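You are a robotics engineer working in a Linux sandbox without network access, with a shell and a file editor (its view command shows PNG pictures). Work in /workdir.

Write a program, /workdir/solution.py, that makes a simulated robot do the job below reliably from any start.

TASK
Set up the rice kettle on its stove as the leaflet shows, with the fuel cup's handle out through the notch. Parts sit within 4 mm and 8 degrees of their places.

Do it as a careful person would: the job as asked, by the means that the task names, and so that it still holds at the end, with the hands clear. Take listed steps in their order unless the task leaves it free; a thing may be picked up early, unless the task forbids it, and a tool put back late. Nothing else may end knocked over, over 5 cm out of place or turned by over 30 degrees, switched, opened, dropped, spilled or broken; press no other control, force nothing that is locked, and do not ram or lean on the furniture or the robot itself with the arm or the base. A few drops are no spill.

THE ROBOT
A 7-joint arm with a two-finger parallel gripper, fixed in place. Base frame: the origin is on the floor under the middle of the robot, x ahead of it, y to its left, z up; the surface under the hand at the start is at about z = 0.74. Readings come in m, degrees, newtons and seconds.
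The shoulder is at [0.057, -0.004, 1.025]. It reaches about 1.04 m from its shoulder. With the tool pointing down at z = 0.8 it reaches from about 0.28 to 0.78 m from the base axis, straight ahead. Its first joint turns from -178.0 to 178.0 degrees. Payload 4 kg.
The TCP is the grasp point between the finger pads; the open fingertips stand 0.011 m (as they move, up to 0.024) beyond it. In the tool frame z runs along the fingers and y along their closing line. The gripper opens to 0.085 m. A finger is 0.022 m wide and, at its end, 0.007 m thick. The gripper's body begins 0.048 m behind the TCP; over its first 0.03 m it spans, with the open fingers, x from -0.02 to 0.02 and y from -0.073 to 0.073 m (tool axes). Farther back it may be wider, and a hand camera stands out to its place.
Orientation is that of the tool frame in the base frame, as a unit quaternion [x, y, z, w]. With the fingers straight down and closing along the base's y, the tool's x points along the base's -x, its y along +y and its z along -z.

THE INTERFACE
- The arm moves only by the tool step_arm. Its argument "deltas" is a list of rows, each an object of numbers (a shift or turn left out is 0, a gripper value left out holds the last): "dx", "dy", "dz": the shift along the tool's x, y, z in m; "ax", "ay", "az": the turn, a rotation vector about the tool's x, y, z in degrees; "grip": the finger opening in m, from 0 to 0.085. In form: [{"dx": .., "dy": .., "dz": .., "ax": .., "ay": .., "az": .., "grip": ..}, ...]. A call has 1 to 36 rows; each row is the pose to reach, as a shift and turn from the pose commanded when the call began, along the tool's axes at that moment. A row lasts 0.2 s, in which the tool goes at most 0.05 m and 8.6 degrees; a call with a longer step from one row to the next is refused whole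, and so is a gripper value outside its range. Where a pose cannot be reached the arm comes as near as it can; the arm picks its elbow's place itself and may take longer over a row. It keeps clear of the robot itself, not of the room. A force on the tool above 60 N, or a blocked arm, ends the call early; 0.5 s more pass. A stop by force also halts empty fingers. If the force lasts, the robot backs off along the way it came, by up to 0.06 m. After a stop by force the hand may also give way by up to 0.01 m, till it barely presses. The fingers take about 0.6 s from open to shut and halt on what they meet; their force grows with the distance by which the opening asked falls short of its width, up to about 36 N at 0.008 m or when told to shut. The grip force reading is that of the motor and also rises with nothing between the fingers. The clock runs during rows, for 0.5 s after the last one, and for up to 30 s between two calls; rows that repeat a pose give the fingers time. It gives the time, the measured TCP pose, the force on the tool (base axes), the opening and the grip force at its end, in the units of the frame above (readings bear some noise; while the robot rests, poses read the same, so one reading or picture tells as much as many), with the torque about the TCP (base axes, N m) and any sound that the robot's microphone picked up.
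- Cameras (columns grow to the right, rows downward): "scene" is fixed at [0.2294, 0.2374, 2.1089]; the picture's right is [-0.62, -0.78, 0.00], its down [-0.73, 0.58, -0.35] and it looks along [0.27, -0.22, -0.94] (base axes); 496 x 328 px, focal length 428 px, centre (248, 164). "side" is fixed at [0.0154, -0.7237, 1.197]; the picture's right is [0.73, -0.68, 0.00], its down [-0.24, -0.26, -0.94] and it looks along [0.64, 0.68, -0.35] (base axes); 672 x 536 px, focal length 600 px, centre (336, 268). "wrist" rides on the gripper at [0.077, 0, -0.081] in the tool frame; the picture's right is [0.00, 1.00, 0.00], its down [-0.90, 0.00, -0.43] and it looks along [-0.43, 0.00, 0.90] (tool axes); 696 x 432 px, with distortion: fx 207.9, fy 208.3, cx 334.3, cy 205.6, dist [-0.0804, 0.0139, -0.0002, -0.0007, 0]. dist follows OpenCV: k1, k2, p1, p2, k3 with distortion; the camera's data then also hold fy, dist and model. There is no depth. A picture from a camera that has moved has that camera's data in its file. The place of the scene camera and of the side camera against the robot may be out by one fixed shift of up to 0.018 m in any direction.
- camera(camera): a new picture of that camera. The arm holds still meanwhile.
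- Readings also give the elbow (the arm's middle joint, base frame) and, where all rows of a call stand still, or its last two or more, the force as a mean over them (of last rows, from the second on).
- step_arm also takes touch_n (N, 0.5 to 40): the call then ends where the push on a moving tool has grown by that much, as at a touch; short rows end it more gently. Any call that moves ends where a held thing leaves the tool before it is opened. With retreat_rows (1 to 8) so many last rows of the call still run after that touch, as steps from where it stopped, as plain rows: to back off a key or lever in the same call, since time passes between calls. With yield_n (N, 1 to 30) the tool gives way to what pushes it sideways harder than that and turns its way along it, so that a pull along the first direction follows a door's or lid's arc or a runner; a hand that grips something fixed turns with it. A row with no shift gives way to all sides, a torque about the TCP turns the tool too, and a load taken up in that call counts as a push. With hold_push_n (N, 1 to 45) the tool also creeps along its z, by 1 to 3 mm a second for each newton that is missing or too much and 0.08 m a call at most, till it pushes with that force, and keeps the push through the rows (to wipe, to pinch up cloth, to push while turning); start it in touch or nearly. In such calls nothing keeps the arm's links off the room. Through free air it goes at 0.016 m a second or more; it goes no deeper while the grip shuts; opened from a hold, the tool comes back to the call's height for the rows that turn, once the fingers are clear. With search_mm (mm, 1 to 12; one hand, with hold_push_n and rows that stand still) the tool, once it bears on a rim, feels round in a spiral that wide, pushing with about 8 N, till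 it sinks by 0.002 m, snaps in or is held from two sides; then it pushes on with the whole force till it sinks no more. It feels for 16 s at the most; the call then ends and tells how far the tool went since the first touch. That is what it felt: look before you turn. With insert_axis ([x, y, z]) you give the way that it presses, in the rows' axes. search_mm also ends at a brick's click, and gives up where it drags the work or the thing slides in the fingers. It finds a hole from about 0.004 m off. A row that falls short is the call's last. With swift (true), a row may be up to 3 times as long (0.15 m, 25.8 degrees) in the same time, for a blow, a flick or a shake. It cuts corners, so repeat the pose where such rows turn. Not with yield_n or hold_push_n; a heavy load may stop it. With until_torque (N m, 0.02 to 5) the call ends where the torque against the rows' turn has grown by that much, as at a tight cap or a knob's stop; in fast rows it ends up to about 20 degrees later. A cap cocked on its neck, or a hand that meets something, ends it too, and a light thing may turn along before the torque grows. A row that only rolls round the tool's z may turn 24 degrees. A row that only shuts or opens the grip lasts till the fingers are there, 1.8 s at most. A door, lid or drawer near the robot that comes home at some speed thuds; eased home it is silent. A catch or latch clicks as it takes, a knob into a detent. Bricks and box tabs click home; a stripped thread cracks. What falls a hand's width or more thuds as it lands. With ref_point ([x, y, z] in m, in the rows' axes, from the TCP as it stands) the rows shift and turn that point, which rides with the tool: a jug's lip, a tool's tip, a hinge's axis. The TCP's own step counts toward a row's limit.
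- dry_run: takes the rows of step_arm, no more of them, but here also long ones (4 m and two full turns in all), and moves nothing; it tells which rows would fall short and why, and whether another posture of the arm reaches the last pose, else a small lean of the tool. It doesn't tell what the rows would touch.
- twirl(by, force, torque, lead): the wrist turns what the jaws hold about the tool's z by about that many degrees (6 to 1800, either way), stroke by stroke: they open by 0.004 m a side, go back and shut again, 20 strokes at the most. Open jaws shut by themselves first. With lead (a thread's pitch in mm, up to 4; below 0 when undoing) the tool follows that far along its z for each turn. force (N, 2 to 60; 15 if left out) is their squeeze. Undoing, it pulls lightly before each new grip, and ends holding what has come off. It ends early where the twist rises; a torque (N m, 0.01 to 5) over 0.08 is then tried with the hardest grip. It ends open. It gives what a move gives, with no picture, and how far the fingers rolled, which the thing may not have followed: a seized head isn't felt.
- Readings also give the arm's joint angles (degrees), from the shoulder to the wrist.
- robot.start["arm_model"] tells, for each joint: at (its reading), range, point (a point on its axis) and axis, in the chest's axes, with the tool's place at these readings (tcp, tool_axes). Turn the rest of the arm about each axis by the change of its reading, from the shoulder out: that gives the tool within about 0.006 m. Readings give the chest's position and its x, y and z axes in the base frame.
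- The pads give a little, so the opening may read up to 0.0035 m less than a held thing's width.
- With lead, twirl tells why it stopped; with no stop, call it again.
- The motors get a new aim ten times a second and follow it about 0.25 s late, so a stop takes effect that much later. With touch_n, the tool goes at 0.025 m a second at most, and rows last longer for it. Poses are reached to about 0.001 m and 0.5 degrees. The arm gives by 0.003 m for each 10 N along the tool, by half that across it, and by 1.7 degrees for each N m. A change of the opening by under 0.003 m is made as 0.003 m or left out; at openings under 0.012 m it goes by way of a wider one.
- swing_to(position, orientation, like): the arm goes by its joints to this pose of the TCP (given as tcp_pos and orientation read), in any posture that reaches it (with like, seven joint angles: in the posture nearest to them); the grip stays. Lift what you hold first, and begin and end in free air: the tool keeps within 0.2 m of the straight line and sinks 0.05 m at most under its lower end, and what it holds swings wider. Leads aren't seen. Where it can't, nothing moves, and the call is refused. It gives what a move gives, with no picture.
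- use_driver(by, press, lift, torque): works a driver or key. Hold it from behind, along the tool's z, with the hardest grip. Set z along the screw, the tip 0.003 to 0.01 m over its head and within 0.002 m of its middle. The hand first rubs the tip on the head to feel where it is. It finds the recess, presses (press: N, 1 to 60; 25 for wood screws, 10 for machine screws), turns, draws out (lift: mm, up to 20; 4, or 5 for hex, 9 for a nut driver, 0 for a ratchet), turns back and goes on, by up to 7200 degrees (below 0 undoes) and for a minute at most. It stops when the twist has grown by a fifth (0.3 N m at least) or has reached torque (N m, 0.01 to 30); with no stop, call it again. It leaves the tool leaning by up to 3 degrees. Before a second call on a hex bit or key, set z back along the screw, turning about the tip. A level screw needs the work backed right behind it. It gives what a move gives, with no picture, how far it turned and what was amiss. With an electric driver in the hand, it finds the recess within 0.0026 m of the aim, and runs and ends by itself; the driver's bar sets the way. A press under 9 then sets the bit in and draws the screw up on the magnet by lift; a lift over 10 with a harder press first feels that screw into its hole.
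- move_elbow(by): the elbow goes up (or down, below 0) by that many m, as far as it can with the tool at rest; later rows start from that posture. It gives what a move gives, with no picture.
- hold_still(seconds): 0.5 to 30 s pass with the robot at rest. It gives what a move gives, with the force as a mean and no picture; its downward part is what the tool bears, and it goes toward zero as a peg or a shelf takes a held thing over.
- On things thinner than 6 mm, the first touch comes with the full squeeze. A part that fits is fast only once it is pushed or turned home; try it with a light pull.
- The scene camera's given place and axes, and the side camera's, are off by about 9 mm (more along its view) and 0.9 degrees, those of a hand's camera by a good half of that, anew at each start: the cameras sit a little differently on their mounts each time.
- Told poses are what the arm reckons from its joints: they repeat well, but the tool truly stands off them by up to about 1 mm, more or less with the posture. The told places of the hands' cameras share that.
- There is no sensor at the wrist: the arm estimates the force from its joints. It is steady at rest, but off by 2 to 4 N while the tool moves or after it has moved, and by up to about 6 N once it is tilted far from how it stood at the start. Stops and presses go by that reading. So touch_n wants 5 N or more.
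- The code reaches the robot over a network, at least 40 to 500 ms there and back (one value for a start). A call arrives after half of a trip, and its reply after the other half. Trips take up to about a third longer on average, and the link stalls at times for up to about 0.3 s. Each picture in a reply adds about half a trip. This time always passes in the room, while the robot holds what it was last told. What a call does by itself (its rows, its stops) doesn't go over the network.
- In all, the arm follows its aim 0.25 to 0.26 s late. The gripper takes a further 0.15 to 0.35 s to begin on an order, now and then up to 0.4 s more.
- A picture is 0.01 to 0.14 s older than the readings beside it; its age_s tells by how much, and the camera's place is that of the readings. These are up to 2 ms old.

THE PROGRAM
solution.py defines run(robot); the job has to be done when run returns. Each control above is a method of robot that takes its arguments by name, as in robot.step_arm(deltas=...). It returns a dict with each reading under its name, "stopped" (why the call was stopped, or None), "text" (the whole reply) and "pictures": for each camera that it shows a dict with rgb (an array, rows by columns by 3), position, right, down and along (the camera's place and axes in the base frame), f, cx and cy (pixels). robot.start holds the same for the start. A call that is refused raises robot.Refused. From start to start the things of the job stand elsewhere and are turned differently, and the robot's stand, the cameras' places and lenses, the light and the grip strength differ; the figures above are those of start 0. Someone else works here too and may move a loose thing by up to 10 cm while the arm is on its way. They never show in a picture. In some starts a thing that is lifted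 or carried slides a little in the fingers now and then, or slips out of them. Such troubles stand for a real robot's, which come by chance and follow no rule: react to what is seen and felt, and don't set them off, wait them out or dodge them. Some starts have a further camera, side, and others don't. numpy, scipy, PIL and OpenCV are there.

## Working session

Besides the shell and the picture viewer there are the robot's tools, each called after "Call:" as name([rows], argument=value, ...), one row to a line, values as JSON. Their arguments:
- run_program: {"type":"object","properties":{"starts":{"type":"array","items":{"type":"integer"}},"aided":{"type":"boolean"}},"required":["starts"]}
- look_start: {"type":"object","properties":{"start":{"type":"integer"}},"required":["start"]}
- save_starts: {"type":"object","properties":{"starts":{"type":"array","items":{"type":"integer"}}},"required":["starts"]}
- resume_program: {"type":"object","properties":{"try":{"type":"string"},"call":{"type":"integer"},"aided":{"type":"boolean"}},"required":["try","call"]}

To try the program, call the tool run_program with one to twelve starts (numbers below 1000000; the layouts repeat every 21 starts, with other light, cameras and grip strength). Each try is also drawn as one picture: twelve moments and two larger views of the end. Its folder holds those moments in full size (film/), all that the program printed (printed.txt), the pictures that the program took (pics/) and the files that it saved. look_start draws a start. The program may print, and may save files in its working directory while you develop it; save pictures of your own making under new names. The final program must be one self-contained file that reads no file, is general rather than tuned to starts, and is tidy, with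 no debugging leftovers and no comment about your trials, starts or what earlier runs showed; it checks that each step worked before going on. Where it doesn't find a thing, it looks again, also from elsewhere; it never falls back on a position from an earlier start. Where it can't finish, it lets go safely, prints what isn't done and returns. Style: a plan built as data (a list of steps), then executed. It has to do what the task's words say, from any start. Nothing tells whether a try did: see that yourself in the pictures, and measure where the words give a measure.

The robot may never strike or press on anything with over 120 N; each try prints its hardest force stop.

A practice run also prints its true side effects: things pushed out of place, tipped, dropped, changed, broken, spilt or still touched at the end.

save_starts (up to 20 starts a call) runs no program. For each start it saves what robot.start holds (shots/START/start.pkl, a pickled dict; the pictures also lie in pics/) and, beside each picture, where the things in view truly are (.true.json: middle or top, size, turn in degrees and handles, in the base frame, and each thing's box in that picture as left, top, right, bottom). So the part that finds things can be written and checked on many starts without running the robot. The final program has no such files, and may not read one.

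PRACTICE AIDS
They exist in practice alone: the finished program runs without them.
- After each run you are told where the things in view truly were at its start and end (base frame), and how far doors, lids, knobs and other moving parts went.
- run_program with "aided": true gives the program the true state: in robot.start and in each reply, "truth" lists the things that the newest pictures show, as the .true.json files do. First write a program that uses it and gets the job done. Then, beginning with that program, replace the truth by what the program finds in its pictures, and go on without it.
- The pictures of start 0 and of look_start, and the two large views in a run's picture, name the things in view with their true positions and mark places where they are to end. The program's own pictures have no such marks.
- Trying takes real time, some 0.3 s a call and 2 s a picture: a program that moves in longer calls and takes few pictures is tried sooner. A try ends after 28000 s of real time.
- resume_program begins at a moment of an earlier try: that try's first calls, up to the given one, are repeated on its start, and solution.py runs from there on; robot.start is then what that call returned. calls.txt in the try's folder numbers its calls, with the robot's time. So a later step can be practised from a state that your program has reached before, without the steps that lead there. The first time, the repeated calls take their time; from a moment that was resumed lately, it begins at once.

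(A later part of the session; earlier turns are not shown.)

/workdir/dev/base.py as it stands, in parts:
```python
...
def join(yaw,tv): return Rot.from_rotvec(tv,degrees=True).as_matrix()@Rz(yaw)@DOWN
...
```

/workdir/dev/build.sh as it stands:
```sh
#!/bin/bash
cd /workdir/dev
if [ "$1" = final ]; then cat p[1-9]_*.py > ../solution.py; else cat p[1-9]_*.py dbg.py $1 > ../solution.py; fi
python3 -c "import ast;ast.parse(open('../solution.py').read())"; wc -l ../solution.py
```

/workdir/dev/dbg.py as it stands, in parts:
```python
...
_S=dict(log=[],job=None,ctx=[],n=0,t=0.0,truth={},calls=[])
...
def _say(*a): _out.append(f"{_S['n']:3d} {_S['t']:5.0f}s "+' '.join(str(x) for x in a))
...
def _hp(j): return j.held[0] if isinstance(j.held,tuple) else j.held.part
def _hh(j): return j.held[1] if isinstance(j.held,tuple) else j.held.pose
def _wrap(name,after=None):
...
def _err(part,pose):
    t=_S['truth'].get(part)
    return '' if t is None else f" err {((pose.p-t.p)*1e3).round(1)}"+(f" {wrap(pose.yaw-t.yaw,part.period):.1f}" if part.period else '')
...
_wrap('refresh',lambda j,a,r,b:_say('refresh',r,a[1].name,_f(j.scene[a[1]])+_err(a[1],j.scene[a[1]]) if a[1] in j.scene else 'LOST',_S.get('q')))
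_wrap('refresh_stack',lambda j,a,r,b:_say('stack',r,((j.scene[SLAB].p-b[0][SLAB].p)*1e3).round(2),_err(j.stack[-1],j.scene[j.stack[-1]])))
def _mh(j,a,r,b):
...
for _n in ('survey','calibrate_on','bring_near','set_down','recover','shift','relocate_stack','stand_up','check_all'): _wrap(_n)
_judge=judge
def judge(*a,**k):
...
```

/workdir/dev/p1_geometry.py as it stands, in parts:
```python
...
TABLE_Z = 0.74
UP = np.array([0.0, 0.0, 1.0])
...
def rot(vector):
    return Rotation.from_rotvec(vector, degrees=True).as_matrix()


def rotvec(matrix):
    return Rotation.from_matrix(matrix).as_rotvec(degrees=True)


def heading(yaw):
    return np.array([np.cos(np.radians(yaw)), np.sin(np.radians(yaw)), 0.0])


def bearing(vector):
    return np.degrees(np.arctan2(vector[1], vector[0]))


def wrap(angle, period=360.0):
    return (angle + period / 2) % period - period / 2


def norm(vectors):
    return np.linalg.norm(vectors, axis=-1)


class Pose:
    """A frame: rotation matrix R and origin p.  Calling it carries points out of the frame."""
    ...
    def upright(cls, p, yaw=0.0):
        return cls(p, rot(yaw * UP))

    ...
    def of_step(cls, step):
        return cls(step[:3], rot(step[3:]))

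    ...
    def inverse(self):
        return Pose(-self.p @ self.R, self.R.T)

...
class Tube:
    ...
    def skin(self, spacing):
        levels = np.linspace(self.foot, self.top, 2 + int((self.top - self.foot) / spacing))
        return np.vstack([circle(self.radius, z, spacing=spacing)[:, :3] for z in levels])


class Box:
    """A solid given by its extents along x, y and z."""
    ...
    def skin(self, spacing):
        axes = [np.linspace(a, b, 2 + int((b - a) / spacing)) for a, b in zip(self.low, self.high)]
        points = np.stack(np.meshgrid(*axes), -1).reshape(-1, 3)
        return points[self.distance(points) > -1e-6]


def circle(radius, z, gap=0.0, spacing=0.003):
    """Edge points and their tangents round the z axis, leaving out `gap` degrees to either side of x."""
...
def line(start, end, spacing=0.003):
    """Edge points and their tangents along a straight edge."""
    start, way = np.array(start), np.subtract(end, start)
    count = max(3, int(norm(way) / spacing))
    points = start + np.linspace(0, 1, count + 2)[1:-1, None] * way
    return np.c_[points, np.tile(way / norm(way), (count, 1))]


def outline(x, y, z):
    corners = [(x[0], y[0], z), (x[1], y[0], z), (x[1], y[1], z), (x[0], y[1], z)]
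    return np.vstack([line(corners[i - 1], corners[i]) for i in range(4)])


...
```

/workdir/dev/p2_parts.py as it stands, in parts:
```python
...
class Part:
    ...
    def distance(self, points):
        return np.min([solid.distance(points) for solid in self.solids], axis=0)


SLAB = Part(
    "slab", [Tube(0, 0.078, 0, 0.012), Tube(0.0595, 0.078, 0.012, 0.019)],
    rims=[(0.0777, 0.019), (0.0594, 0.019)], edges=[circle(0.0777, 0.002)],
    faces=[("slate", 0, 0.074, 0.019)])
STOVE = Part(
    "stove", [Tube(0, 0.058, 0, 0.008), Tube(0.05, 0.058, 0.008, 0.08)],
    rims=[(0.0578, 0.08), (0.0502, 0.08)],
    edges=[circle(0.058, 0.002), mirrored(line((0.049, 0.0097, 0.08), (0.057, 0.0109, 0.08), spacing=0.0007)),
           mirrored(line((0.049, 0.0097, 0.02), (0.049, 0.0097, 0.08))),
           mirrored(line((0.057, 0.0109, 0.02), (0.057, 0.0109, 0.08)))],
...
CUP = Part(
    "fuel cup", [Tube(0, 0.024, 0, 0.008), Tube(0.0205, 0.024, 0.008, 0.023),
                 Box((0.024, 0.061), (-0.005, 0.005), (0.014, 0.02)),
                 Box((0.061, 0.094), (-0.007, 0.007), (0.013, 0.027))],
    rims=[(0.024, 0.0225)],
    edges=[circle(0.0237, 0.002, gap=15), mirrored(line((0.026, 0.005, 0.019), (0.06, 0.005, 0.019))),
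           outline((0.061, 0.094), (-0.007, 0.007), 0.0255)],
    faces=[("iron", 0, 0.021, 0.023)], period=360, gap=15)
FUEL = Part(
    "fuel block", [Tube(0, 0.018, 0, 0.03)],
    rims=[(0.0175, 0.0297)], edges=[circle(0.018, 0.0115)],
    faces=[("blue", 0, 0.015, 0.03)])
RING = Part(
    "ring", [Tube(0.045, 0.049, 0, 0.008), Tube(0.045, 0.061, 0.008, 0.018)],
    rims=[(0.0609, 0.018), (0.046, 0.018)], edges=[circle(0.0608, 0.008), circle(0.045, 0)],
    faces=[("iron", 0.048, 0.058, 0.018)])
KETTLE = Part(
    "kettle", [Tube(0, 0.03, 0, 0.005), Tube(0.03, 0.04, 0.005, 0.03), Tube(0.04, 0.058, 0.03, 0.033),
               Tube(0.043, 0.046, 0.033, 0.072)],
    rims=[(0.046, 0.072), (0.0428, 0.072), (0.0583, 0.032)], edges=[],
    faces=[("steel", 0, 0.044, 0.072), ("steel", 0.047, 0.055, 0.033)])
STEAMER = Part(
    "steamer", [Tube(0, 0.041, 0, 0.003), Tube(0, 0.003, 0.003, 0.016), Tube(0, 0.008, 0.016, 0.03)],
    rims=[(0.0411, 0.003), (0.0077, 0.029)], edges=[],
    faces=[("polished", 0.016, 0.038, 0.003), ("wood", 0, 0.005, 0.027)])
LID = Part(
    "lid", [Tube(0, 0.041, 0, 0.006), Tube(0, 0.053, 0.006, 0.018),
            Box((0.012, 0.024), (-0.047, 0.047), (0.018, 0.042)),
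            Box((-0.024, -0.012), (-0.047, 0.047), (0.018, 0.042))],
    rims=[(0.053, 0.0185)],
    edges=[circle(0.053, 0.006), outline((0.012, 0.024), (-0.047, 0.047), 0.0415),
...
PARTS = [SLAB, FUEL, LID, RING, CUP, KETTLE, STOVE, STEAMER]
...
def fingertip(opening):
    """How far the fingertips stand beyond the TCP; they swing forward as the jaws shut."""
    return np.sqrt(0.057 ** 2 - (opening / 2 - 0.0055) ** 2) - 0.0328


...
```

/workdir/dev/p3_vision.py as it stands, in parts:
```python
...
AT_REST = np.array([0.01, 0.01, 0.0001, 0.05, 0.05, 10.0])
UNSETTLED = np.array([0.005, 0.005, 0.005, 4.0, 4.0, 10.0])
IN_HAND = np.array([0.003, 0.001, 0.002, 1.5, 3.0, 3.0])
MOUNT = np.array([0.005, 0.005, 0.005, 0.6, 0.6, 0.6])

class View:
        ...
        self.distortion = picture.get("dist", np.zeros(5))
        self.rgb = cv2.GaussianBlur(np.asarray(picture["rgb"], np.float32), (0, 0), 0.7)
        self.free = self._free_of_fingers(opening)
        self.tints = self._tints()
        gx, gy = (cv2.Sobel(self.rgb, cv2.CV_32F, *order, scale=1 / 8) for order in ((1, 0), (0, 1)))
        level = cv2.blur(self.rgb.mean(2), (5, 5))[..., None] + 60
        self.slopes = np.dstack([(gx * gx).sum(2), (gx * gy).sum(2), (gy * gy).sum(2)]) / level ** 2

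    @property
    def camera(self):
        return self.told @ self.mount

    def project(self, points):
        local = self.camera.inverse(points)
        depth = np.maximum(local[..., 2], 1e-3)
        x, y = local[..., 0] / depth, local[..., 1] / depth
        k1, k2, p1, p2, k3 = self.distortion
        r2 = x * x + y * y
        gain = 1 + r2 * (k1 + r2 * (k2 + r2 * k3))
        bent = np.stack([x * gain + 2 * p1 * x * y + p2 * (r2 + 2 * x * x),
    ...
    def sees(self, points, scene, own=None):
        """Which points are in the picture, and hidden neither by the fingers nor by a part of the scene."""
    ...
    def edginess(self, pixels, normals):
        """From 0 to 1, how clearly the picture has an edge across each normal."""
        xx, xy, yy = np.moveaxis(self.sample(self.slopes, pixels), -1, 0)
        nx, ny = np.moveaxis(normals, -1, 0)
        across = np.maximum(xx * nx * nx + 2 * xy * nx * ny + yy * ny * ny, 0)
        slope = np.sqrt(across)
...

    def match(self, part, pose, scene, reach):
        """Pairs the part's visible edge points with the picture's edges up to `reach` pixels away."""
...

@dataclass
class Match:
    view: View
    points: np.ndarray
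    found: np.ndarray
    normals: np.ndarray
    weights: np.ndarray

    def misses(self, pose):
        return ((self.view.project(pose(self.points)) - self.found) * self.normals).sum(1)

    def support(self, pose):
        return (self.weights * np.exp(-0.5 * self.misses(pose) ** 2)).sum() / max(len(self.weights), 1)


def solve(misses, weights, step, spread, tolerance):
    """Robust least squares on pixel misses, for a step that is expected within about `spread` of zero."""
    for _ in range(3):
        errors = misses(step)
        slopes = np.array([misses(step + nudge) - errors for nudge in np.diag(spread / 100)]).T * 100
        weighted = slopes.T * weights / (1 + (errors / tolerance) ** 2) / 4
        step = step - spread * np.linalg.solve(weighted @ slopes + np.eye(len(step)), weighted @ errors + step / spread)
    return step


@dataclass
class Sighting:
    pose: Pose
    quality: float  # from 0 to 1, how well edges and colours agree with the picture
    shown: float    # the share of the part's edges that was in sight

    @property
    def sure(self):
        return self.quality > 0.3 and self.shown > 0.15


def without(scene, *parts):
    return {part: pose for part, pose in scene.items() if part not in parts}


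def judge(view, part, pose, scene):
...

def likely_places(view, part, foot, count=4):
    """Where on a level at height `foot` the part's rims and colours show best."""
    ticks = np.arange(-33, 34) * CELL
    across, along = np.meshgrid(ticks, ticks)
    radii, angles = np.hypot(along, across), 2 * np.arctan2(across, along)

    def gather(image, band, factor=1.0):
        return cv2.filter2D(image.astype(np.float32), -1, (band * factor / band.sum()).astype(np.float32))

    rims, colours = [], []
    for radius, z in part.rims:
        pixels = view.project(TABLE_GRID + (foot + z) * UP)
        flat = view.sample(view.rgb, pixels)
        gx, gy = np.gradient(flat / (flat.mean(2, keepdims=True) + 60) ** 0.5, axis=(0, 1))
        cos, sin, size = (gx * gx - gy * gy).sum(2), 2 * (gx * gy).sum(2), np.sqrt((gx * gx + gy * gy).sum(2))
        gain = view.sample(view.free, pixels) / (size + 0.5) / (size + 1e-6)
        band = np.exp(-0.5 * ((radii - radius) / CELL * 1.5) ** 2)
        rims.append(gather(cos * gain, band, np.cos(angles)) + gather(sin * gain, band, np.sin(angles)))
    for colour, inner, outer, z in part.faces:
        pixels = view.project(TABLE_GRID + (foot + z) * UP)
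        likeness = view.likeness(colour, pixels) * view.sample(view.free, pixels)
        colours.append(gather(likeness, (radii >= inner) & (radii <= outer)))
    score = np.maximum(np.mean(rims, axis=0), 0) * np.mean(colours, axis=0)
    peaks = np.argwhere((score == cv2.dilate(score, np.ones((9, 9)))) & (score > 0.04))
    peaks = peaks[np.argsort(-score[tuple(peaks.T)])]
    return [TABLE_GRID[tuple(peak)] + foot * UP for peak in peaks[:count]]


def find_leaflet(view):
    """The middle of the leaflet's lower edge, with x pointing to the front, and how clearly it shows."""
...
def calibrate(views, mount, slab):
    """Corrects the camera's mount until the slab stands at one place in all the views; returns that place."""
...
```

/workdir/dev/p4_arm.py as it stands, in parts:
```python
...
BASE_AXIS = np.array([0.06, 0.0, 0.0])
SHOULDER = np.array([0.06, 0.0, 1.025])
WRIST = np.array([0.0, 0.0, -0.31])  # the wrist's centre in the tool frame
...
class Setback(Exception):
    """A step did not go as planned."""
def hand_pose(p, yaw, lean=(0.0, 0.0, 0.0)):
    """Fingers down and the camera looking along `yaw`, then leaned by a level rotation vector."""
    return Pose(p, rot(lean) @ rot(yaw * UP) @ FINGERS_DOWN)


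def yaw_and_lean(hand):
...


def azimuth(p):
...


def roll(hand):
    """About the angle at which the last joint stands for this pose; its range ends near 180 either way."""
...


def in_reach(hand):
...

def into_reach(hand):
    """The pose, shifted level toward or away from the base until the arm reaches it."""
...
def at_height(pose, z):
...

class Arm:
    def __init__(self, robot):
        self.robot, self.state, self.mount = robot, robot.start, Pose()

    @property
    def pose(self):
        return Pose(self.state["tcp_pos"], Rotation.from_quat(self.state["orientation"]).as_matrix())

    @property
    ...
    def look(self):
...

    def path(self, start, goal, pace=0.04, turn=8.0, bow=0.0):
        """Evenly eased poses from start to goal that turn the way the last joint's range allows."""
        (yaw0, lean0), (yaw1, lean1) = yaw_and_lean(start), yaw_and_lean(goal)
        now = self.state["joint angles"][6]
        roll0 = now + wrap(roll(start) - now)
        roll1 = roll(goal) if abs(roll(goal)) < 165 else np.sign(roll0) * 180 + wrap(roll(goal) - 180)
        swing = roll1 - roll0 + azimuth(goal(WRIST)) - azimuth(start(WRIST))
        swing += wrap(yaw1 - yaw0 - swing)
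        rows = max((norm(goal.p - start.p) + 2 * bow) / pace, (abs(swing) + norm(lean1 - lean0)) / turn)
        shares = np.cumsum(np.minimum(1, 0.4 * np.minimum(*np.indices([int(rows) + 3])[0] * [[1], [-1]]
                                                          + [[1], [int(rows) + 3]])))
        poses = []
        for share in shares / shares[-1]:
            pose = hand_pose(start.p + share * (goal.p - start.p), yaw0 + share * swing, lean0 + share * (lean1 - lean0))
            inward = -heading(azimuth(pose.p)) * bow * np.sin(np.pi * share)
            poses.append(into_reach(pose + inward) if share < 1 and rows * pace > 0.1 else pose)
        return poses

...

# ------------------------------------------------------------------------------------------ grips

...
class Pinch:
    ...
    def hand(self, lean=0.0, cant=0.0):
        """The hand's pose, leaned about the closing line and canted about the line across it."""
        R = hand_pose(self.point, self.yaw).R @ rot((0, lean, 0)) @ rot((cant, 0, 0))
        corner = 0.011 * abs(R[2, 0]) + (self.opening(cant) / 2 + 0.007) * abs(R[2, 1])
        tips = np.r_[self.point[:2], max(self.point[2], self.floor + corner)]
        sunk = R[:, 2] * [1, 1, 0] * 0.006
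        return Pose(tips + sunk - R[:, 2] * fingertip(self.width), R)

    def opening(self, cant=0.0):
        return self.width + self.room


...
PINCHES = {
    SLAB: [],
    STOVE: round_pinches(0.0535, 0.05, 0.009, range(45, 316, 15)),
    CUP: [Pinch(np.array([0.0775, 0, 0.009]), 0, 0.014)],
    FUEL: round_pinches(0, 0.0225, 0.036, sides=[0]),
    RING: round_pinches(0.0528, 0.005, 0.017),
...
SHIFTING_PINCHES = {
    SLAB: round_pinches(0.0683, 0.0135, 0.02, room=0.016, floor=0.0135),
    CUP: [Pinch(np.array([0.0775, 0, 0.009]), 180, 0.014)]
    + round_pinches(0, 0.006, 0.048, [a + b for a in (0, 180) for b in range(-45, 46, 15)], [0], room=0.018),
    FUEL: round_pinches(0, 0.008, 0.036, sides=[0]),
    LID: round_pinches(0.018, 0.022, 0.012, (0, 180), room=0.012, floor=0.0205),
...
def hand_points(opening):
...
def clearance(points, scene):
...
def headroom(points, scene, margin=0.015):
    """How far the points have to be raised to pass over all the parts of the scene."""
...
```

```bash
cd /workdir/dev; python3 - <<'E'
def sub(f,a,b,new,incl=False):
    s=open(f).read(); i=s.index(a); j=s.index(b,i) if b else len(s)
    open(f,'w').write(s[:i]+new+s[j:])
def rep(f,a,b):
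    s=open(f).read(); assert a in s,a; open(f,'w').write(s.replace(a,b))
f='p2_parts.py'
rep(f,'0.0415)','0.0402)')
rep(f,'(0.0583, 0.032)','(0.0583, 0.0327)')
rep(f,'(0.046, 0.018)], edges=[circle(0.0608, 0.008)','(0.0462, 0.018)], edges=[circle(0.0607, 0.0085)')
rep(f,'rims=[(0.0175, 0.0297)], edges=[circle(0.018, 0.0115)]','rims=[(0.0174, 0.0298)], edges=[circle(0.018, 0.0115), circle(0.018, 0.001)]')
rep(f,"outline((0.061, 0.094), (-0.007, 0.007), 0.0255)]","outline((0.061, 0.094), (-0.007, 0.007), 0.0252),\n           line((0.094, -0.004, 0.0252), (0.094, 0.004, 0.0252), spacing=0.001)]")

f='p3_vision.py'
rep(f,'''UNSETTLED = np.array([0.005, 0.005, 0.005, 4.0, 4.0, 10.0])
IN_HAND = np.array([0.003, 0.001, 0.002, 1.5, 3.0, 3.0])
''','''UNMOVED = np.array([0.003, 0.003, 0.0001, 0.05, 0.05, 1.0])
UNSETTLED = np.array([0.004, 0.004, 0.003, 2.5, 2.5, 4.0])
IN_HAND = np.array([0.002, 0.001, 0.002, 1.5, 2.0, 2.0])
''')
sub(f,'@dataclass\nclass Sighting','def likely_places','''@dataclass
class Sighting:
    pose: Pose
    quality: float  # from 0 to 1, how well the edges agree with the pictures
    shown: float    # the share of the part's edges that was in sight

    @property
    def sure(self):
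        return self.quality > 0.35 and self.shown > 0.12


def without(scene, *parts):
    return {part: pose for part, pose in scene.items() if part not in parts}


def judge(views, part, pose, scene):
    matches = [view.match(part, pose, scene, 1.5) for view in views]
    count = sum(len(match.points) for match in matches)
    return Sighting(pose, sum(match.support(pose) for match in matches) / max(count, 1),
                    count / len(part.points) / len(views))


def colour_match(view, part, pose, scene):
    """From 0 to 1, how well the faces of an upright part have their colours."""
    likeness = []
    for colour, inner, outer, z in part.faces:
        points = pose(np.vstack([circle(r, z)[:, :3] for r in np.linspace(inner, outer, 4)]))
        seen = view.sees(points, without(scene, part))
        if seen.sum() > 5:
            likeness.append(view.likeness(colour, view.project(points[seen])).mean())
    return min(1.0, np.mean(likeness) / 0.4) if likeness else 1.0


def fit_group(views, group, scene, spread, pivot):
    """Settles the edges of a rigid group of parts on the pictures', moving the group in the frame `pivot`."""
    def posed(step):
        motion = pivot @ Pose.of_step(step) @ pivot.inverse
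        return {part: motion @ pose for part, pose in group.items()}

    def misses(step):
        poses = posed(step)
        return np.concatenate([match.misses(poses[part]) for part, match in matches])

    step = np.zeros(6)
    for reach in (3, 2, 1.5):
        now = {**scene, **posed(step)}
        matches = [(part, view.match(part, now[part], now, reach)) for part, view in product(group, views)]
        step = solve(misses, np.concatenate([match.weights for _, match in matches]), step, spread, reach / 3)
    return posed(step)


def fit(views, part, guess, scene, spread, pivot=None):
    return judge(views, part, fit_group(views, {part: guess}, scene, spread, pivot or guess)[part], scene)


def grid(reach, step):
    ticks = np.arange(-reach, reach + step / 2, step)
    return np.array(list(product(ticks, ticks, [0.0])))


def overlay(view, part, pose, shifts, scene):
    """How well the part's edges lie on the picture's, for each of the shifts."""
    points = pose(part.points)
    seen = view.sees(points, {**scene, part: pose}, own=part)
    pixels, normals = view.normals(points[seen] + shifts[:, None], part.tangents[seen] @ pose.R.T)
    return (view.edginess(pixels, normals) - 0.25).sum(1)


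def best_overlay(views, part, poses, shifts, scene, handicap=0.0):
    scores = np.array([sum(overlay(view, part, pose, shifts, scene) for view in views) for pose in poses])
    pose, shift = np.unravel_index((scores * (1 - handicap)).argmax(), scores.shape)
    return poses[pose] + shifts[shift]


def find_near(view, part, guess, scene, reach=0.01):
    """Looks for a part within `reach` of the guess, turned any way about its own axis."""
    pose = best_overlay([view], part, [guess], grid(reach, 0.00125), scene)
    if part.period:
        turns = [pose @ Pose(R=rot(yaw * UP)) for yaw in np.arange(0, part.period, 2.5)]
        pose = best_overlay([view], part, turns, grid(0.001, 0.001), scene)
    return fit([view], part, pose, scene, AT_REST)


def find_in_hand(view, part, expected):
    """Looks for a held part that may have slid or swung between the pads."""
    pads = view.hand @ Pose((0, 0, 0.015))
    first = fit([view], part, expected, {}, IN_HAND, pads)
    swings = np.arange(-15, 16, 1.5) if part is CUP else np.arange(-4, 5, 2)
    slides = np.arange(-0.002, 0.0141, 0.001)
    poses = [pads @ Pose(R=rot((0, swing, 0))) @ pads.inverse @ expected for swing in swings]
    handicap = np.abs(swings)[:, None] / 100 + np.abs(slides) * 8
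    slid = best_overlay([view], part, poses, -slides[:, None] * UP, {}, handicap)
    second = fit([view], part, slid, {}, IN_HAND, pads)
    return second if second.quality > first.quality + 0.05 else first


def find_askew(views, part, expected, scene):
    """Looks for a part that may be hung up on one side of its seat."""
    first = fit(views, part, expected, scene, UNSETTLED)
    poses = [Pose(expected.p + np.sin(np.radians(tilt)) * part.radius * UP, rot(tilt * heading(way)) @ expected.R)
             for tilt, way in [(0, 0), *product((3.5, 7, 11), range(0, 360, 45))]]
    second = fit(views, part, best_overlay(views, part, poses, grid(0.006, 0.0015), scene), scene, UNSETTLED)
    return second if second.quality > first.quality + 0.05 else first


''')
rep(f,'''    def support(self, pose):
        return (self.weights * np.exp(-0.5 * self.misses(pose) ** 2)).sum() / max(len(self.weights), 1)''','''    def support(self, pose):
        return (self.weights * np.exp(-0.5 * self.misses(pose) ** 2)).sum()''')

f='p4_arm.py'
sub(f,'class Arm:','    @property\n    def opening','''def between(start, goal, count):
    """Evenly spaced poses on the short way from start to goal, the goal last."""
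    turn = rotvec(goal.R @ start.R.T)
    return [Pose(start.p + share * (goal.p - start.p), rot(share * turn) @ start.R)
            for share in np.arange(1, count + 1) / count]


def separation(first, second):
    """The distance and the angle between two poses."""
    return norm(first.p - second.p), norm(rotvec(first.R.T @ second.R))


class Arm:
    def __init__(self, robot):
        self.robot, self.state, self.mount = robot, robot.start, Pose()
        self.aim = self.pose  # an estimate of the commanded pose, from which rows are counted

    @property
    def pose(self):
        return Pose(self.state["tcp_pos"], Rotation.from_quat(self.state["orientation"]).as_matrix())

''')
sub(f,'    def path(self','# ------------------------------------------------------------------------------------------ grips','''    def path(self, start, goal, pace=0.04, turn=8.0):
        """Eased poses from start to goal that turn the way the last joint's range allows."""
        (yaw0, lean0), (yaw1, lean1) = yaw_and_lean(start), yaw_and_lean(goal)
        now = self.state["joint angles"][6]
        swing = roll(goal) - now - wrap(roll(start) - now) + azimuth(goal(WRIST)) - azimuth(start(WRIST))
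        swing += wrap(yaw1 - yaw0 - swing)
        count = 3 + int(max(norm(goal.p - start.p) / pace, (abs(swing) + norm(lean1 - lean0)) / turn))
        shares = np.cumsum([min(1.0, 0.4 * (row + 1), 0.4 * (count - row)) for row in range(count)])
        return [hand_pose(start.p + share * (goal.p - start.p), yaw0 + share * swing, lean0 + share * (lean1 - lean0))
                for share in shares / shares[-1]]

    def follow(self, poses, opening=None, **options):
        """Runs through the poses; False where the arm was stopped on the way."""
        steps = [self.aim]
        for pose in poses:
            shift, turn = separation(steps[-1], pose)
            steps += between(steps[-1], pose, 1 + int(max(shift / 0.046, turn / 8.2)))
        for first in range(1, len(steps), 35):
            batch, rows, start = steps[first:first + 35], [], self.aim
            for step in (start.inverse @ pose for pose in batch):
                row = dict(zip(("dx", "dy", "dz", "ax", "ay", "az"), map(float, np.r_[step.p, rotvec(step.R)])))
                rows.append(row if opening is None else {**row, "grip": float(opening)})
            self.state = self.robot.step_arm(deltas=rows + rows[-1:], **options)
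            settled = not self.state["stopped"] and separation(batch[-1], self.pose)[0] < 0.002
            fine = settled and separation(start, self.pose)[0] < 0.03
            self.aim = between(batch[-1], self.pose, 2)[0] if fine or first + 35 < len(steps) else self.pose
            if self.state["stopped"]:
                self.aim = self.pose
                return False
        return True

    def move(self, poses, opening=None):
        if not self.follow(poses, opening):
            raise Setback(f"the arm was stopped: {self.state['stopped']}")
        shift, turn = separation(self.pose, poses[-1])
        if shift > 0.005 or turn > 2.5:
            raise Setback("the arm did not reach its pose")

    def feel_toward(self, goal, pace, force):
        """Goes straight for the goal until the tool meets something; True if it did."""
        return not self.follow(between(self.aim, goal, 1 + int(norm(goal.p - self.aim.p) / pace)), touch_n=force)

    def grip(self, opening):
        self.state = self.robot.step_arm(deltas=[{"grip": float(np.clip(opening, 0.0, 0.085))}])

    def raise_elbow(self):
        if abs(self.state["joint angles"][2]) > 20:
            self.state = self.robot.move_elbow(by=0.4)
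            self.aim = self.pose


''')
rep(f,'''            settled = not self.state["stopped"] and separation(batch[-1], self.pose)[0] < 0.002
            fine = settled and separation(start, self.pose)[0] < 0.03
            self.aim = between(batch[-1], self.pose, 2)[0] if fine or first + 35 < len(steps) else self.pose
            if self.state["stopped"]:
                self.aim = self.pose
                return False
        return True
''','''            self.aim = self.pose if self.state["stopped"] else batch[-1]
            if self.state["stopped"]:
                return False
        fine = separation(self.aim, self.pose)[0] < 0.002 and separation(steps[0], self.pose)[0] < 0.03
        self.aim = between(self.aim, self.pose, 2)[0] if fine else self.pose
        return True
''')
rep(f,'''    def opening(self, cant=0.0):
        return self.width + self.room
''','''    @property
    def opening(self):
        return self.width + self.room
''')
rep(f,'self.opening(cant) / 2','self.opening / 2')
E
cat > p5_job.py <<'E'
# ------------------------------------------------------------------------------------------ the job

@dataclass
class Step:
    """Set `part` on `base`, its foot `seat` above the base's foot, having lined it up at `hover` above that."""
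    part: Part
    base: Part
    seat: float
    hover: float


PLAN = [
    Step(STOVE, SLAB, seat=0.012, hover=0.02),
    Step(CUP, STOVE, seat=0.008, hover=0.085),
    Step(FUEL, CUP, seat=0.008, hover=0.028),
    Step(RING, STOVE, seat=0.072, hover=0.021),
    Step(KETTLE, RING, seat=-0.012, hover=0.043),
    Step(STEAMER, KETTLE, seat=0.034, hover=0.051),
    Step(LID, KETTLE, seat=0.066, hover=0.019),
]

# The leaning leaflet and the goods behind it, in the frame of the leaflet's lower edge.
BACKDROP = [Box((-0.3, -0.4 * z), (-0.22, 0.22), (0, z + 0.04)) for z in np.arange(0, 0.25, 0.04)]
BACKDROP += [Box((-0.3, -0.07), (-0.8, 0.8), (0, 0.22))]

SURVEY = [(0.5, -0.36), (0.5, -0.1), (0.52, 0.16), (0.48, 0.44)]
SURVEY_Z = 1.06
LOOK_HEIGHT = 0.07
ATTEMPTS = 30


@dataclass
class Grip:
    pinch: Pinch
    hand: Pose  # in the part's frame
    cant: float = 0.0


@dataclass
class Held:
    part: Part
    pose: Pose  # in the tool frame
    width: float


class Job:
    def __init__(self, robot):
        self.arm = Arm(robot)
        self.scene = {}      # the pose of each part that has been found and is not in the hand
        self.stack = [SLAB]  # the parts that are in their places
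        self.leaflet = None
        self.held = None

    # -------------------------------------------------------------------------------------- looking

    def detect(self, views, part):
        """The best sighting of an upright part on the table, or None."""
        others, best = without(self.scene, part), (0.0, None)
        for view in views:
            for place in likely_places(view, part, TABLE_Z):
                if self.is_open_table(place, part.radius, others):
                    seen = find_near(view, part, Pose(place), others, 0.005)
                    seen.quality *= colour_match(view, part, seen.pose, others)
                    rank = seen.quality * min(seen.shown, 0.5) / (0.3 + norm(place - view.camera.p))
                    if seen.sure and rank > best[0]:
                        best = rank, seen
        return best[1]

    def is_open_table(self, place, radius, scene):
        apart = all(norm((pose.p - place)[:2]) > 0.75 * (part.radius + radius) for part, pose in scene.items())
        return apart and self.backdrop_gap(place[None]) > 0.5 * radius

    def backdrop_gap(self, points):
        if self.leaflet is None:
            return 1.0
        local = self.leaflet.inverse(points)
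        return min(box.distance(local).min() for box in BACKDROP)

    def survey(self, shift=0.0):
        """Pictures of the whole table from above."""
        hand = self.arm.pose
        stops = SURVEY if hand.p[1] < 0 else SURVEY[::-1]
        yaw = 90 if (roll(hand) < 0) != bool(shift) else 270
        views = []
        for x, y in stops:
            self.travel(into_reach(hand_pose((x + shift, y + shift, SURVEY_Z), yaw)), 0.085)
            views.append(self.arm.look())
        return views

    def take_stock(self):
        """Finds the leaflet and the slab, calibrates the camera on the slab, and finds the other parts."""
        for shift in (0.0, 0.06, -0.06):
            views = self.survey(shift)
            clearness, self.leaflet = max((find_leaflet(view) for view in views), key=lambda found: found[0])
            slab = self.detect(views, SLAB) if clearness > 0.15 else None
            if slab and self.calibrate_on(slab.pose):
                for part in PARTS[1:]:
                    self.note(part, self.detect(views, part))
                return
        raise Setback("the leaflet or the slab was not found")

    def calibrate_on(self, slab):
        views, out = [], azimuth(slab.p)
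        stances = [(-120, 0.0, 0.17, 0), (-40, 0.1, 0.2, 12), (40, -0.1, 0.2, 20), (120, 0.0, 0.17, 0)]
        for turn, aside, height, lean in stances[::1 if roll(self.arm.pose) < 0 else -1]:
            place = slab.p + aside * heading(out + 90) - 0.003 * lean * heading(out) + height * UP
            self.travel(into_reach(hand_pose(place, out + 180 + turn, lean * heading(out - 90))))
            views.append(self.arm.look())
        self.scene[SLAB] = calibrate(views, self.arm.mount, slab)
        return all(judge([view], SLAB, self.scene[SLAB], {}).sure for view in views)

    def note(self, part, sighting):
        if sighting:
            self.scene[part] = sighting.pose
        else:
            self.scene.pop(part, None)

    def search(self, part):
        """Looks the table over, from other places each time, until the part is found."""
        for shift in (0.0, 0.06, -0.06):
            views = self.survey(shift)
            self.scene = {other: pose for other, pose in self.scene.items() if other in self.stack or self.piled(other)}
            for other in PARTS:
                if other not in self.scene:
                    self.note(other, self.detect(views, other))
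            if part in self.scene:
                return
        raise Setback(f"the {part.name} was not found")

    def piled(self, part):
        """Whether the part lies on the slab, in its place or not."""
        return part in self.scene and norm((self.scene[part].p - self.scene[SLAB].p)[:2]) < 0.03

    def look_down_on(self, place, top):
        """A picture with the camera straight over the place."""
        out = azimuth(place)
        self.travel(into_reach(hand_pose(np.r_[(place - 0.06 * heading(out))[:2], top + 0.09], out + 180)), 0.085)
        return self.arm.look()

    def locate(self, part):
        """Measures a loose part from above, following it if it has been moved."""
        for _ in range(5):
            if part not in self.scene:
                self.search(part)
            before = self.scene[part]
            view = self.look_down_on(before.p, before.p[2] + part.height)
            seen = find_near(view, part, before, self.scene)
            self.note(part, seen if seen.sure and seen.quality > 0.45 else self.detect([view], part))
            if part in self.scene and norm((self.scene[part].p - before.p)[:2]) < 0.015:
                return
        raise Setback(f"the {part.name} could not be measured")

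    def refresh(self, view, part):
        """Measures a loose part afresh; False if it is not where it was."""
        guess = best_overlay([view], part, [self.scene[part]], grid(0.003, 0.001), self.scene)
        seen = fit([view], part, guess, self.scene, UNMOVED)
        if seen.sure:
            self.scene[part] = seen.pose
        return seen.sure

    def refresh_stack(self, view, further):
        """Measures the stack afresh, as one body; `further` are parts that may hide some of it."""
        group, scene = {part: self.scene[part] for part in self.stack}, {**self.scene, **further}
        shifts = grid(0.004, 0.001)
        shift = shifts[sum(overlay(view, part, pose, shifts, scene) for part, pose in group.items()).argmax()]
        group = {part: pose + shift for part, pose in group.items()}
        group = fit_group([view], group, scene, UNMOVED, group[SLAB])
        matches = {part: view.match(part, pose, {**scene, **group}, 1.5) for part, pose in group.items()}
        support = sum(match.support(group[part]) for part, match in matches.items())
        if support < 0.35 * max(sum(len(match.points) for match in matches.values()), 20):
            raise Setback("the stack is not where it was")
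        self.scene.update(group)

    def measure_held(self, view):
        held = self.held
        seen = find_in_hand(view, held.part, view.hand @ held.pose)
        if not seen.sure:
            raise Setback(f"the {held.part.name} is not seen in the hand")
        held.pose = view.hand.inverse @ seen.pose
        return seen

    def inspect(self, views):
        """Measures the stack's parts one by one; from the first that is out of its place on, they leave the stack."""
        self.refresh_stack(views[-1], {})
        steps = PLAN[:len(self.stack) - 1]
        for index, step in enumerate(steps):
            seen = find_askew(views, step.part, self.scene[step.part], self.scene)
            if step is not steps[-1] and not (seen.sure and seen.shown > 0.3):
                continue
            goal = self.goal(step)
            if seen.sure and self.sits(step, seen.pose):
                level = Pose.upright(np.r_[seen.pose.p[:2], goal.p[2]], seen.pose.yaw)
                self.scene[step.part] = fit(views[-1:], step.part, level, self.scene, UNMOVED).pose
            else:
                self.scene[step.part] = seen.pose
                del self.stack[index + 1:]

    def sits(self, step, pose):
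        goal, part = self.goal(step), step.part
        turn = wrap(pose.yaw - goal.yaw, part.period) if part.period else 0.0
        return norm((pose.p - goal.p)[:2]) < 0.0035 and abs(pose.p[2] - goal.p[2]) < 0.003 and pose.tilt < 4 and abs(turn) < 5

    # -------------------------------------------------------------------------------------- moving

    def body(self, opening=None):
        """Points on the hand and on what it holds, in the tool frame."""
        points = hand_points(max(self.arm.opening, opening or 0.0))
        return np.vstack([points, self.held.pose(self.held.part.skin)]) if self.held else points

    def safe_height(self, hand, body):
        """The least height of the hand at which it passes over everything; a held part is kept low."""
        points = hand(body)
        return hand.p[2] + max(headroom(points, self.scene), TABLE_Z + (0.02 if self.held else 0.11) - points[:, 2].min())

    def travel(self, goal, opening=None):
        """Goes up, across and down to the goal, over the parts and clear of the leaflet."""
        arm, body, start = self.arm, self.body(opening), self.arm.aim
        pacing = dict(pace=0.03, turn=7.0) if self.held else {}
        poses = [start] + arm.path(start, goal, **pacing)
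        needs = np.array([self.safe_height(pose, body) for pose in poses])
        needs[[0, -1]] = np.maximum(needs[[0, -1]], [start.p[2], goal.p[2]])
        rows = np.arange(len(poses))
        heights = (needs - 0.02 * np.maximum(np.abs(rows[:, None] - rows) - 1, 0)).max(1)
        poses = [into_reach(at_height(pose, z)) for pose, z in zip(poses, heights)]
        for row in rows[1:-1]:
            for _ in range(min(row, len(poses) - 1 - row, 8)):
                if self.backdrop_gap(poses[row](body)) > 0.01:
                    break
                poses[row] += (-0.01, 0, 0)
        if heights[0] > start.p[2] + 0.002:
            poses[:1] = arm.path(start, poses[0], **pacing)
        self.follow(poses, opening)
        if not self.held:
            arm.raise_elbow()
        if norm(poses[-1].p - goal.p) > 0.001:
            self.go(goal, **pacing)

    def go(self, goal, opening=None, **pacing):
        self.follow(self.arm.path(self.arm.aim, goal, **pacing), opening)

    def follow(self, poses, opening):
        try:
            self.arm.move(poses, opening)
        finally:
            self.check_hold()

    def check_hold(self):
        held = self.held
        if held and self.arm.opening < held.width - 0.003:
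            pose, self.held = self.arm.pose @ held.pose, None
            self.scene[held.part] = Pose.upright(np.r_[pose.p[:2], TABLE_Z], pose.yaw)
            raise Setback(f"the {held.part.name} slipped out of the fingers")

    # -------------------------------------------------------------------------------------- planning

    def goal(self, step):
        base = self.scene[step.base]
        yaw = self.leaflet.yaw if step.part is STOVE else self.scene[STOVE].yaw
        return Pose.upright(base.p + step.seat * UP, yaw)

    @staticmethod
    def alike(part, goal):
        """The poses that look the same as the goal."""
        return [goal @ Pose.upright((0, 0, 0), turn) for turn in np.arange(0, 360, part.period or 15)]

    def cost(self, hand, opening, scene, rise):
        """How awkward a pose of the hand is; infinite where it cannot be taken."""
        if not (in_reach(hand) and in_reach(hand + rise * UP) and abs(roll(hand)) < 158):
            return np.inf
        points = hand(hand_points(opening))
        gap = min(clearance(points, scene), self.backdrop_gap(points))
        if gap < 0.003:
            return np.inf
        stretch = norm(hand(WRIST) - SHOULDER)
        return (max(0.0, 0.025 - gap) * 200 + max(0.0, abs(roll(hand)) - 130) / 10
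                + max(0.0, stretch - 0.66) * 20 + max(0.0, 0.32 - stretch) * 20)

    def obstacles(self, part):
        """What the hand has to keep clear of; the grips themselves are made to fit into the stack."""
        return {other: pose for other, pose in without(self.scene, part).items()
                if not (self.piled(part) and self.piled(other))}

    def plan_direct(self, step, pose):
        """The handiest grip that takes the part at `pose` and also sets it in its place, or None."""
        part, best = step.part, (np.inf, None)
        loose = without(self.scene, part, *self.stack)
        goals = self.alike(part, self.goal(step))
        for pinch in PINCHES[part]:
            hand = pinch.hand()
            taking = self.cost(pose @ hand, pinch.opening, without(self.scene, part), LOOK_HEIGHT)
            if taking >= best[0]:
                continue
            for goal in sorted(goals, key=lambda g: abs(roll(g @ hand) - roll(pose @ hand))):
                cost = taking + abs(roll(goal @ hand) - roll(pose @ hand)) / 120
                if cost < best[0]:
                    cost += self.cost(goal @ hand, pinch.width + 0.01, loose, max(step.hover + 0.01, 0.04))
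                    best = min(best, (cost, (Grip(pinch, hand), goal)), key=lambda option: option[0])
        return best[1]

    def plan_shift(self, part):
        """The handiest grip, upright or leaning, that lifts the part where it stands."""
        pose, best = self.scene[part], (np.inf, None)
        leans = [0, 10, -10, 17, -17, 24, -24, 30, -30, 36, -36]
        cants = [0, 8, -8, 16, -16, 22, -22] if part is LID else [0]
        pinches = PINCHES[part] if self.piled(part) else SHIFTING_PINCHES.get(part, []) + PINCHES[part]
        for lean, cant, pinch in product(leans, cants, pinches):
            cost = abs(lean) / 10 + abs(cant) / 3
            if cost >= best[0] or (cant and pinch.width > 0.02):
                continue
            hand = pinch.hand(lean, cant)
            cost += self.cost(pose @ hand, pinch.opening, self.obstacles(part), LOOK_HEIGHT)
            if cost < best[0] and part.distance(hand(hand_points(pinch.opening))).min() > 0.0005:
                best = cost, Grip(pinch, hand, cant)
        if best[1] is None:
            raise Setback(f"no grip reaches the {part.name}")
        return best[1]

    def free_spots(self, part, pose):
        """Clear poses on the table within easy reach, the nearest and least obstructed first."""
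        others, spots = without(self.scene, part), []
        for shift, turn in product(grid(0.36, 0.03), (0, 45, -45, 90, -90) if part.period else (0,)):
            spot = Pose.upright(np.r_[(pose.p + shift)[:2], TABLE_Z], pose.yaw + turn)
            if not (0.36 < norm((spot.p - BASE_AXIS)[:2]) < 0.64 and spot.p[0] > 0.4 and abs(spot.p[1]) < 0.48):
                continue
            gap = clearance(spot(part.skin[::3]), others)
            if gap > 0.025:
                way = np.vstack([Pose(p, spot.R)(part.skin[::3]) for p in np.linspace(pose.p, spot.p, 8)[2:]])
                spots.append((norm(shift) + 3 * headroom(way, others, 0.008) + 3 * max(0.0, 0.06 - gap)
                              + abs(turn) / 2000, spot))
        return [spot for _, spot in sorted(spots, key=lambda option: option[0])]

    # -------------------------------------------------------------------------------------- handling

    def pick(self, part, grip):
        """Takes the part and lifts it a little."""
        arm, pinch = self.arm, grip.pinch
        opening = pinch.width + 0.012 if self.piled(part) else pinch.opening
        self.travel(self.scene[part] @ grip.hand + LOOK_HEIGHT * UP, opening)
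        if not self.refresh(arm.look(), part):
            raise Setback(f"the {part.name} has been moved")
        pose = self.scene[part]
        hand = pose @ grip.hand
        self.go(hand + (part.height - pinch.point[2] + 0.012) * UP, pace=0.02)
        if arm.feel_toward(hand, 0.005, 8.0) and arm.pose.p[2] > hand.p[2] + 0.003:
            raise Setback(f"the fingers met something on the way to the {part.name}")
        arm.grip(0.0)
        if not -0.004 < arm.opening - pinch.width < 0.004 + abs(grip.cant) / 2000:
            raise Setback(f"the fingers did not close on the {part.name}")
        self.held = Held(part, arm.pose.inverse @ self.scene.pop(part), min(arm.opening, pinch.width))
        self.go(arm.aim + 0.02 * UP, pace=0.008)
        if grip.cant:
            pads = Pose((0, 0, fingertip(pinch.width) - 0.006))
            self.held.pose = pads @ Pose(R=rot((grip.cant, 0, 0))) @ pads.inverse @ self.held.pose
        self.measure_held(arm.look())

    def release(self):
        """Opens the jaws a little and draws them straight up."""
        arm, held = self.arm, self.held
        self.scene[held.part], self.held = arm.pose @ held.pose, None
        arm.grip(max(held.width + 0.008, 0.018))
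        self.go(into_reach(arm.aim + 0.04 * UP), pace=0.012)
        self.go(into_reach(arm.aim + 0.04 * UP), max(held.width + 0.02, 0.05), pace=0.02)

    def set_down(self, fits=lambda spot: True):
        """Sets the held part on the nearest free spot of the table that fits."""
        arm, held = self.arm, self.held
        for spot in self.free_spots(held.part, arm.pose @ held.pose):
            hand = spot @ held.pose.inverse
            if self.cost(hand, held.width + 0.02, self.scene, 0.08) < 3 and fits(spot):
                self.travel(hand + 0.018 * UP)
                arm.feel_toward(hand + -0.003 * UP, 0.002, 6.0)
                self.check_hold()
                self.release()
                self.scene[held.part] = spot
                return
        raise Setback(f"there is no room for the {held.part.name}")

    def seat(self, step, turn):
        """Lines the held part up over its place and lowers it until it sits at the right depth."""
        arm, held, part = self.arm, self.held, step.part

        def placing():
            goal = self.goal(step)
            return Pose.upright(goal.p, goal.yaw + turn) @ held.pose.inverse

        aside = 0.13 * heading(bearing((arm.pose @ held.pose).p - self.scene[SLAB].p))
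        for _ in range(4):
            beside = placing() + aside + step.hover * UP
            self.travel(into_reach(at_height(beside, max(beside.p[2], self.safe_height(beside, self.body())))))
            view = arm.look()
            before = self.measure_held(view)
            self.refresh_stack(view, {part: before.pose})
            self.travel(placing() + step.hover * UP)
            view = arm.look()
            seen = fit([view], part, view.hand @ held.pose, {}, IN_HAND / 4)
            if seen.quality < 0.6 * before.quality:
                continue
            held.pose = view.hand.inverse @ seen.pose
            self.refresh_stack(view, {part: seen.pose})
            hand = placing()
            self.go(hand + (step.hover - 0.005) * UP, pace=0.004, turn=3.0)
            if not arm.feel_toward(hand + 0.009 * UP, 0.004, 7.0):
                arm.feel_toward(hand + -0.002 * UP, 0.0015, 7.0)
            self.check_hold()
            if arm.pose.p[2] < hand.p[2] + 0.0035:
                return
            self.go(hand + step.hover * UP, pace=0.01)
        raise Setback(f"the {part.name} did not sink into its place")

    def look_at_stack(self):
        top = max(pose.p[2] + part.height for part, pose in self.scene.items() if self.piled(part))
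        return [self.arm.look(), self.look_down_on(self.scene[SLAB].p, top)]

    def advance(self, step):
        """Takes the next action that brings the step's part toward its place."""
        part = step.part
        strays = [later.part for later in PLAN if self.piled(later.part) and later.part not in self.stack]
        if strays:
            self.pick(strays[-1], self.plan_shift(strays[-1]))
            self.set_down()
            self.look_down_on(self.scene[SLAB].p + (0, 0.08, 0), TABLE_Z + 0.14)
            return self.inspect(self.look_at_stack())
        self.locate(part)
        plan = self.plan_direct(step, self.scene[part])
        if plan is None:
            self.pick(part, self.plan_shift(part))
            return self.set_down(lambda spot: self.plan_direct(step, spot))
        self.pick(part, plan[0])
        self.seat(step, plan[1].yaw - self.goal(step).yaw)
        self.release()
        self.stack.append(part)
        self.inspect(self.look_at_stack())

    def recover(self):
        """Gets the hand empty and clear after a setback."""
        if self.held:
            self.set_down()
        else:
            self.arm.grip(max(self.arm.opening + 0.01, 0.03))
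            self.go(into_reach(self.arm.aim + 0.06 * UP))

    def carry_out(self, plan):
        for _ in range(ATTEMPTS):
            steps = [step for step in plan if step.part not in self.stack]
            if not steps:
                return
            try:
                self.advance(steps[0])
            except Setback as setback:
                print(f"Setback: {setback}.")
                self.recover()
        raise Setback("too many attempts")


def run(robot):
    job = Job(robot)
    try:
        job.take_stock()
        job.carry_out(PLAN)
    except Setback as setback:
        print(f"Stopped: {setback}. Not in place:", ", ".join(s.part.name for s in PLAN if s.part not in job.stack))
    else:
        print("The rice kettle is set up.")
E
python3 - <<'E'
s=open('/workdir/dev/dbg.py').read()
i=s.index("_wrap('refresh_stack'"); j=s.index("_judge=judge")
s=s[:i]+'''_wrap('refresh_stack',lambda j,a,r,b:_say('stack',((j.scene[SLAB].p-b[0][SLAB].p)*1e3).round(2),_err(j.stack[-1],j.scene[j.stack[-1]])))
def _mh(j,a,r,b):
    d=_hh(j)@b[1].inverse
    _say('held',((_hh(j).p-b[1].p)*1e3).round(1),rotvec(d.R).round(1),f'q{r.quality:.2f}','w',j.arm.opening,_err(_hp(j),r.pose))
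_wrap('measure_held',_mh)
_wrap('pick',lambda j,a,r,b:_say('pick',a[0].name,'J',[round(x) for x in j.arm.state['joint angles']],'lean',round(180-j.arm.pose.tilt)))
_wrap('seat',lambda j,a,r,b:_say('seated',a[0].part.name,(((j.arm.pose@_hh(j)).p-j.goal(a[0]).p)*1e3).round(1),j.arm.state['wrist_force']))
_sits=Job.sits
def _si(j,step,pose):
    r=_sits(j,step,pose); g=j.goal(step)
    _say('sits',step.part.name,r,((pose.p-g.p)*1e3).round(1),'tilt',round(pose.tilt,1),'turn',round(wrap(pose.yaw-g.yaw,step.part.period or 1e-9),1),_S.get('qa'),_err(step.part,pose)); return r
Job.sits=_si
_fa=find_askew
def find_askew(*a):
    r=_fa(*a); _S['qa']=f"q{r.quality:.2f} s{r.shown:.2f}"; return r
for _n in ('survey','calibrate_on','advance','set_down','recover','inspect','look_at_stack'): _wrap(_n)
'''+s[j:]
open('/workdir/dev/dbg.py','w').write(s)
E
./build.sh
```

```text
1335 ../solution.py
```

Call:
run_program(starts=[8,4], aided=true)

```text
start 8: the program ran to its end; ended at 407 s after 247 calls; force stops 0; side effects: none; picture: runs/012_start8/film.png
truly, at the start (base frame, m): round stove slab middle [0.678, 0.099, 0.749], turned -171.0 degrees; clay stove middle [0.45, 0.315, 0.78], turned 85.0 degrees; iron fuel cup middle [0.671, 0.45, 0.753], turned 73.0 degrees; blue fuel block middle [0.737, -0.216, 0.755], turned 62.0 degrees; iron stove ring middle [0.677, 0.29, 0.749], turned -65.0 degrees; flanged rice kettle middle [0.486, -0.207, 0.776], turned -170.0 degrees; steamer insert middle [0.415, -0.023, 0.755], turned 70.0 degrees; wooden kettle lid middle [0.63, -0.117, 0.761], turned 96.0 degrees
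truly, at the end (base frame, m): round stove slab middle [0.678, 0.099, 0.749], turned -171.0 degrees; clay stove middle [0.677, 0.098, 0.792], turned -90.0 degrees; iron fuel cup middle [0.642, 0.098, 0.773], turned -89.0 degrees; blue fuel block middle [0.679, 0.099, 0.783], turned 92.0 degrees; iron stove ring middle [0.678, 0.098, 0.833], turned -85.0 degrees; flanged rice kettle middle [0.679, 0.098, 0.848], turned -131.0 degrees; steamer insert middle [0.679, 0.098, 0.861], turned 80.0 degrees; wooden kettle lid middle [0.68, 0.099, 0.899], turned 90.0 degrees; leaflet middle [0.946, 0.072, 0.873], turned -91.0 degrees
Setback: the ring slipped out of the fingers.
The rice kettle is set up.

start 4: the program ran to its end; ended at 364 s after 194 calls; force stops 0; side effects: none; picture: runs/012_start4/film.png
truly, at the start (base frame, m): round stove slab middle [0.734, 0.004, 0.749], turned -101.0 degrees; clay stove middle [0.427, 0.035, 0.78], turned -83.0 degrees; iron fuel cup middle [0.447, 0.269, 0.753], turned -130.0 degrees; blue fuel block middle [0.678, -0.174, 0.755], turned 105.0 degrees; iron stove ring middle [0.697, 0.237, 0.749], turned 153.0 degrees; flanged rice kettle middle [0.521, -0.168, 0.776], turned 80.0 degrees; steamer insert middle [0.71, -0.317, 0.755], turned 89.0 degrees; wooden kettle lid middle [0.831, -0.3, 0.761], turned -104.0 degrees
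truly, at the end (base frame, m): round stove slab middle [0.734, 0.004, 0.749], turned -101.0 degrees; clay stove middle [0.734, 0.004, 0.792], turned -90.0 degrees; iron fuel cup middle [0.699, 0.004, 0.773], turned -89.0 degrees; blue fuel block middle [0.734, 0.004, 0.783], turned 119.0 degrees; iron stove ring middle [0.734, 0.005, 0.833], turned 131.0 degrees; flanged rice kettle middle [0.734, 0.005, 0.848], turned 106.0 degrees; steamer insert middle [0.735, 0.004, 0.861], turned 112.0 degrees; wooden kettle lid middle [0.816, -0.284, 0.761], turned -105.0 degrees; soy sauce bottle middle [1.039, -0.5, 0.845], turned -104.0 degrees; leaflet middle [1.0, 0.082, 0.873], turned -90.0 degrees
Setback: the lid is not seen in the hand.
Stopped: the lid slipped out of the fingers. Not in place: lid
```

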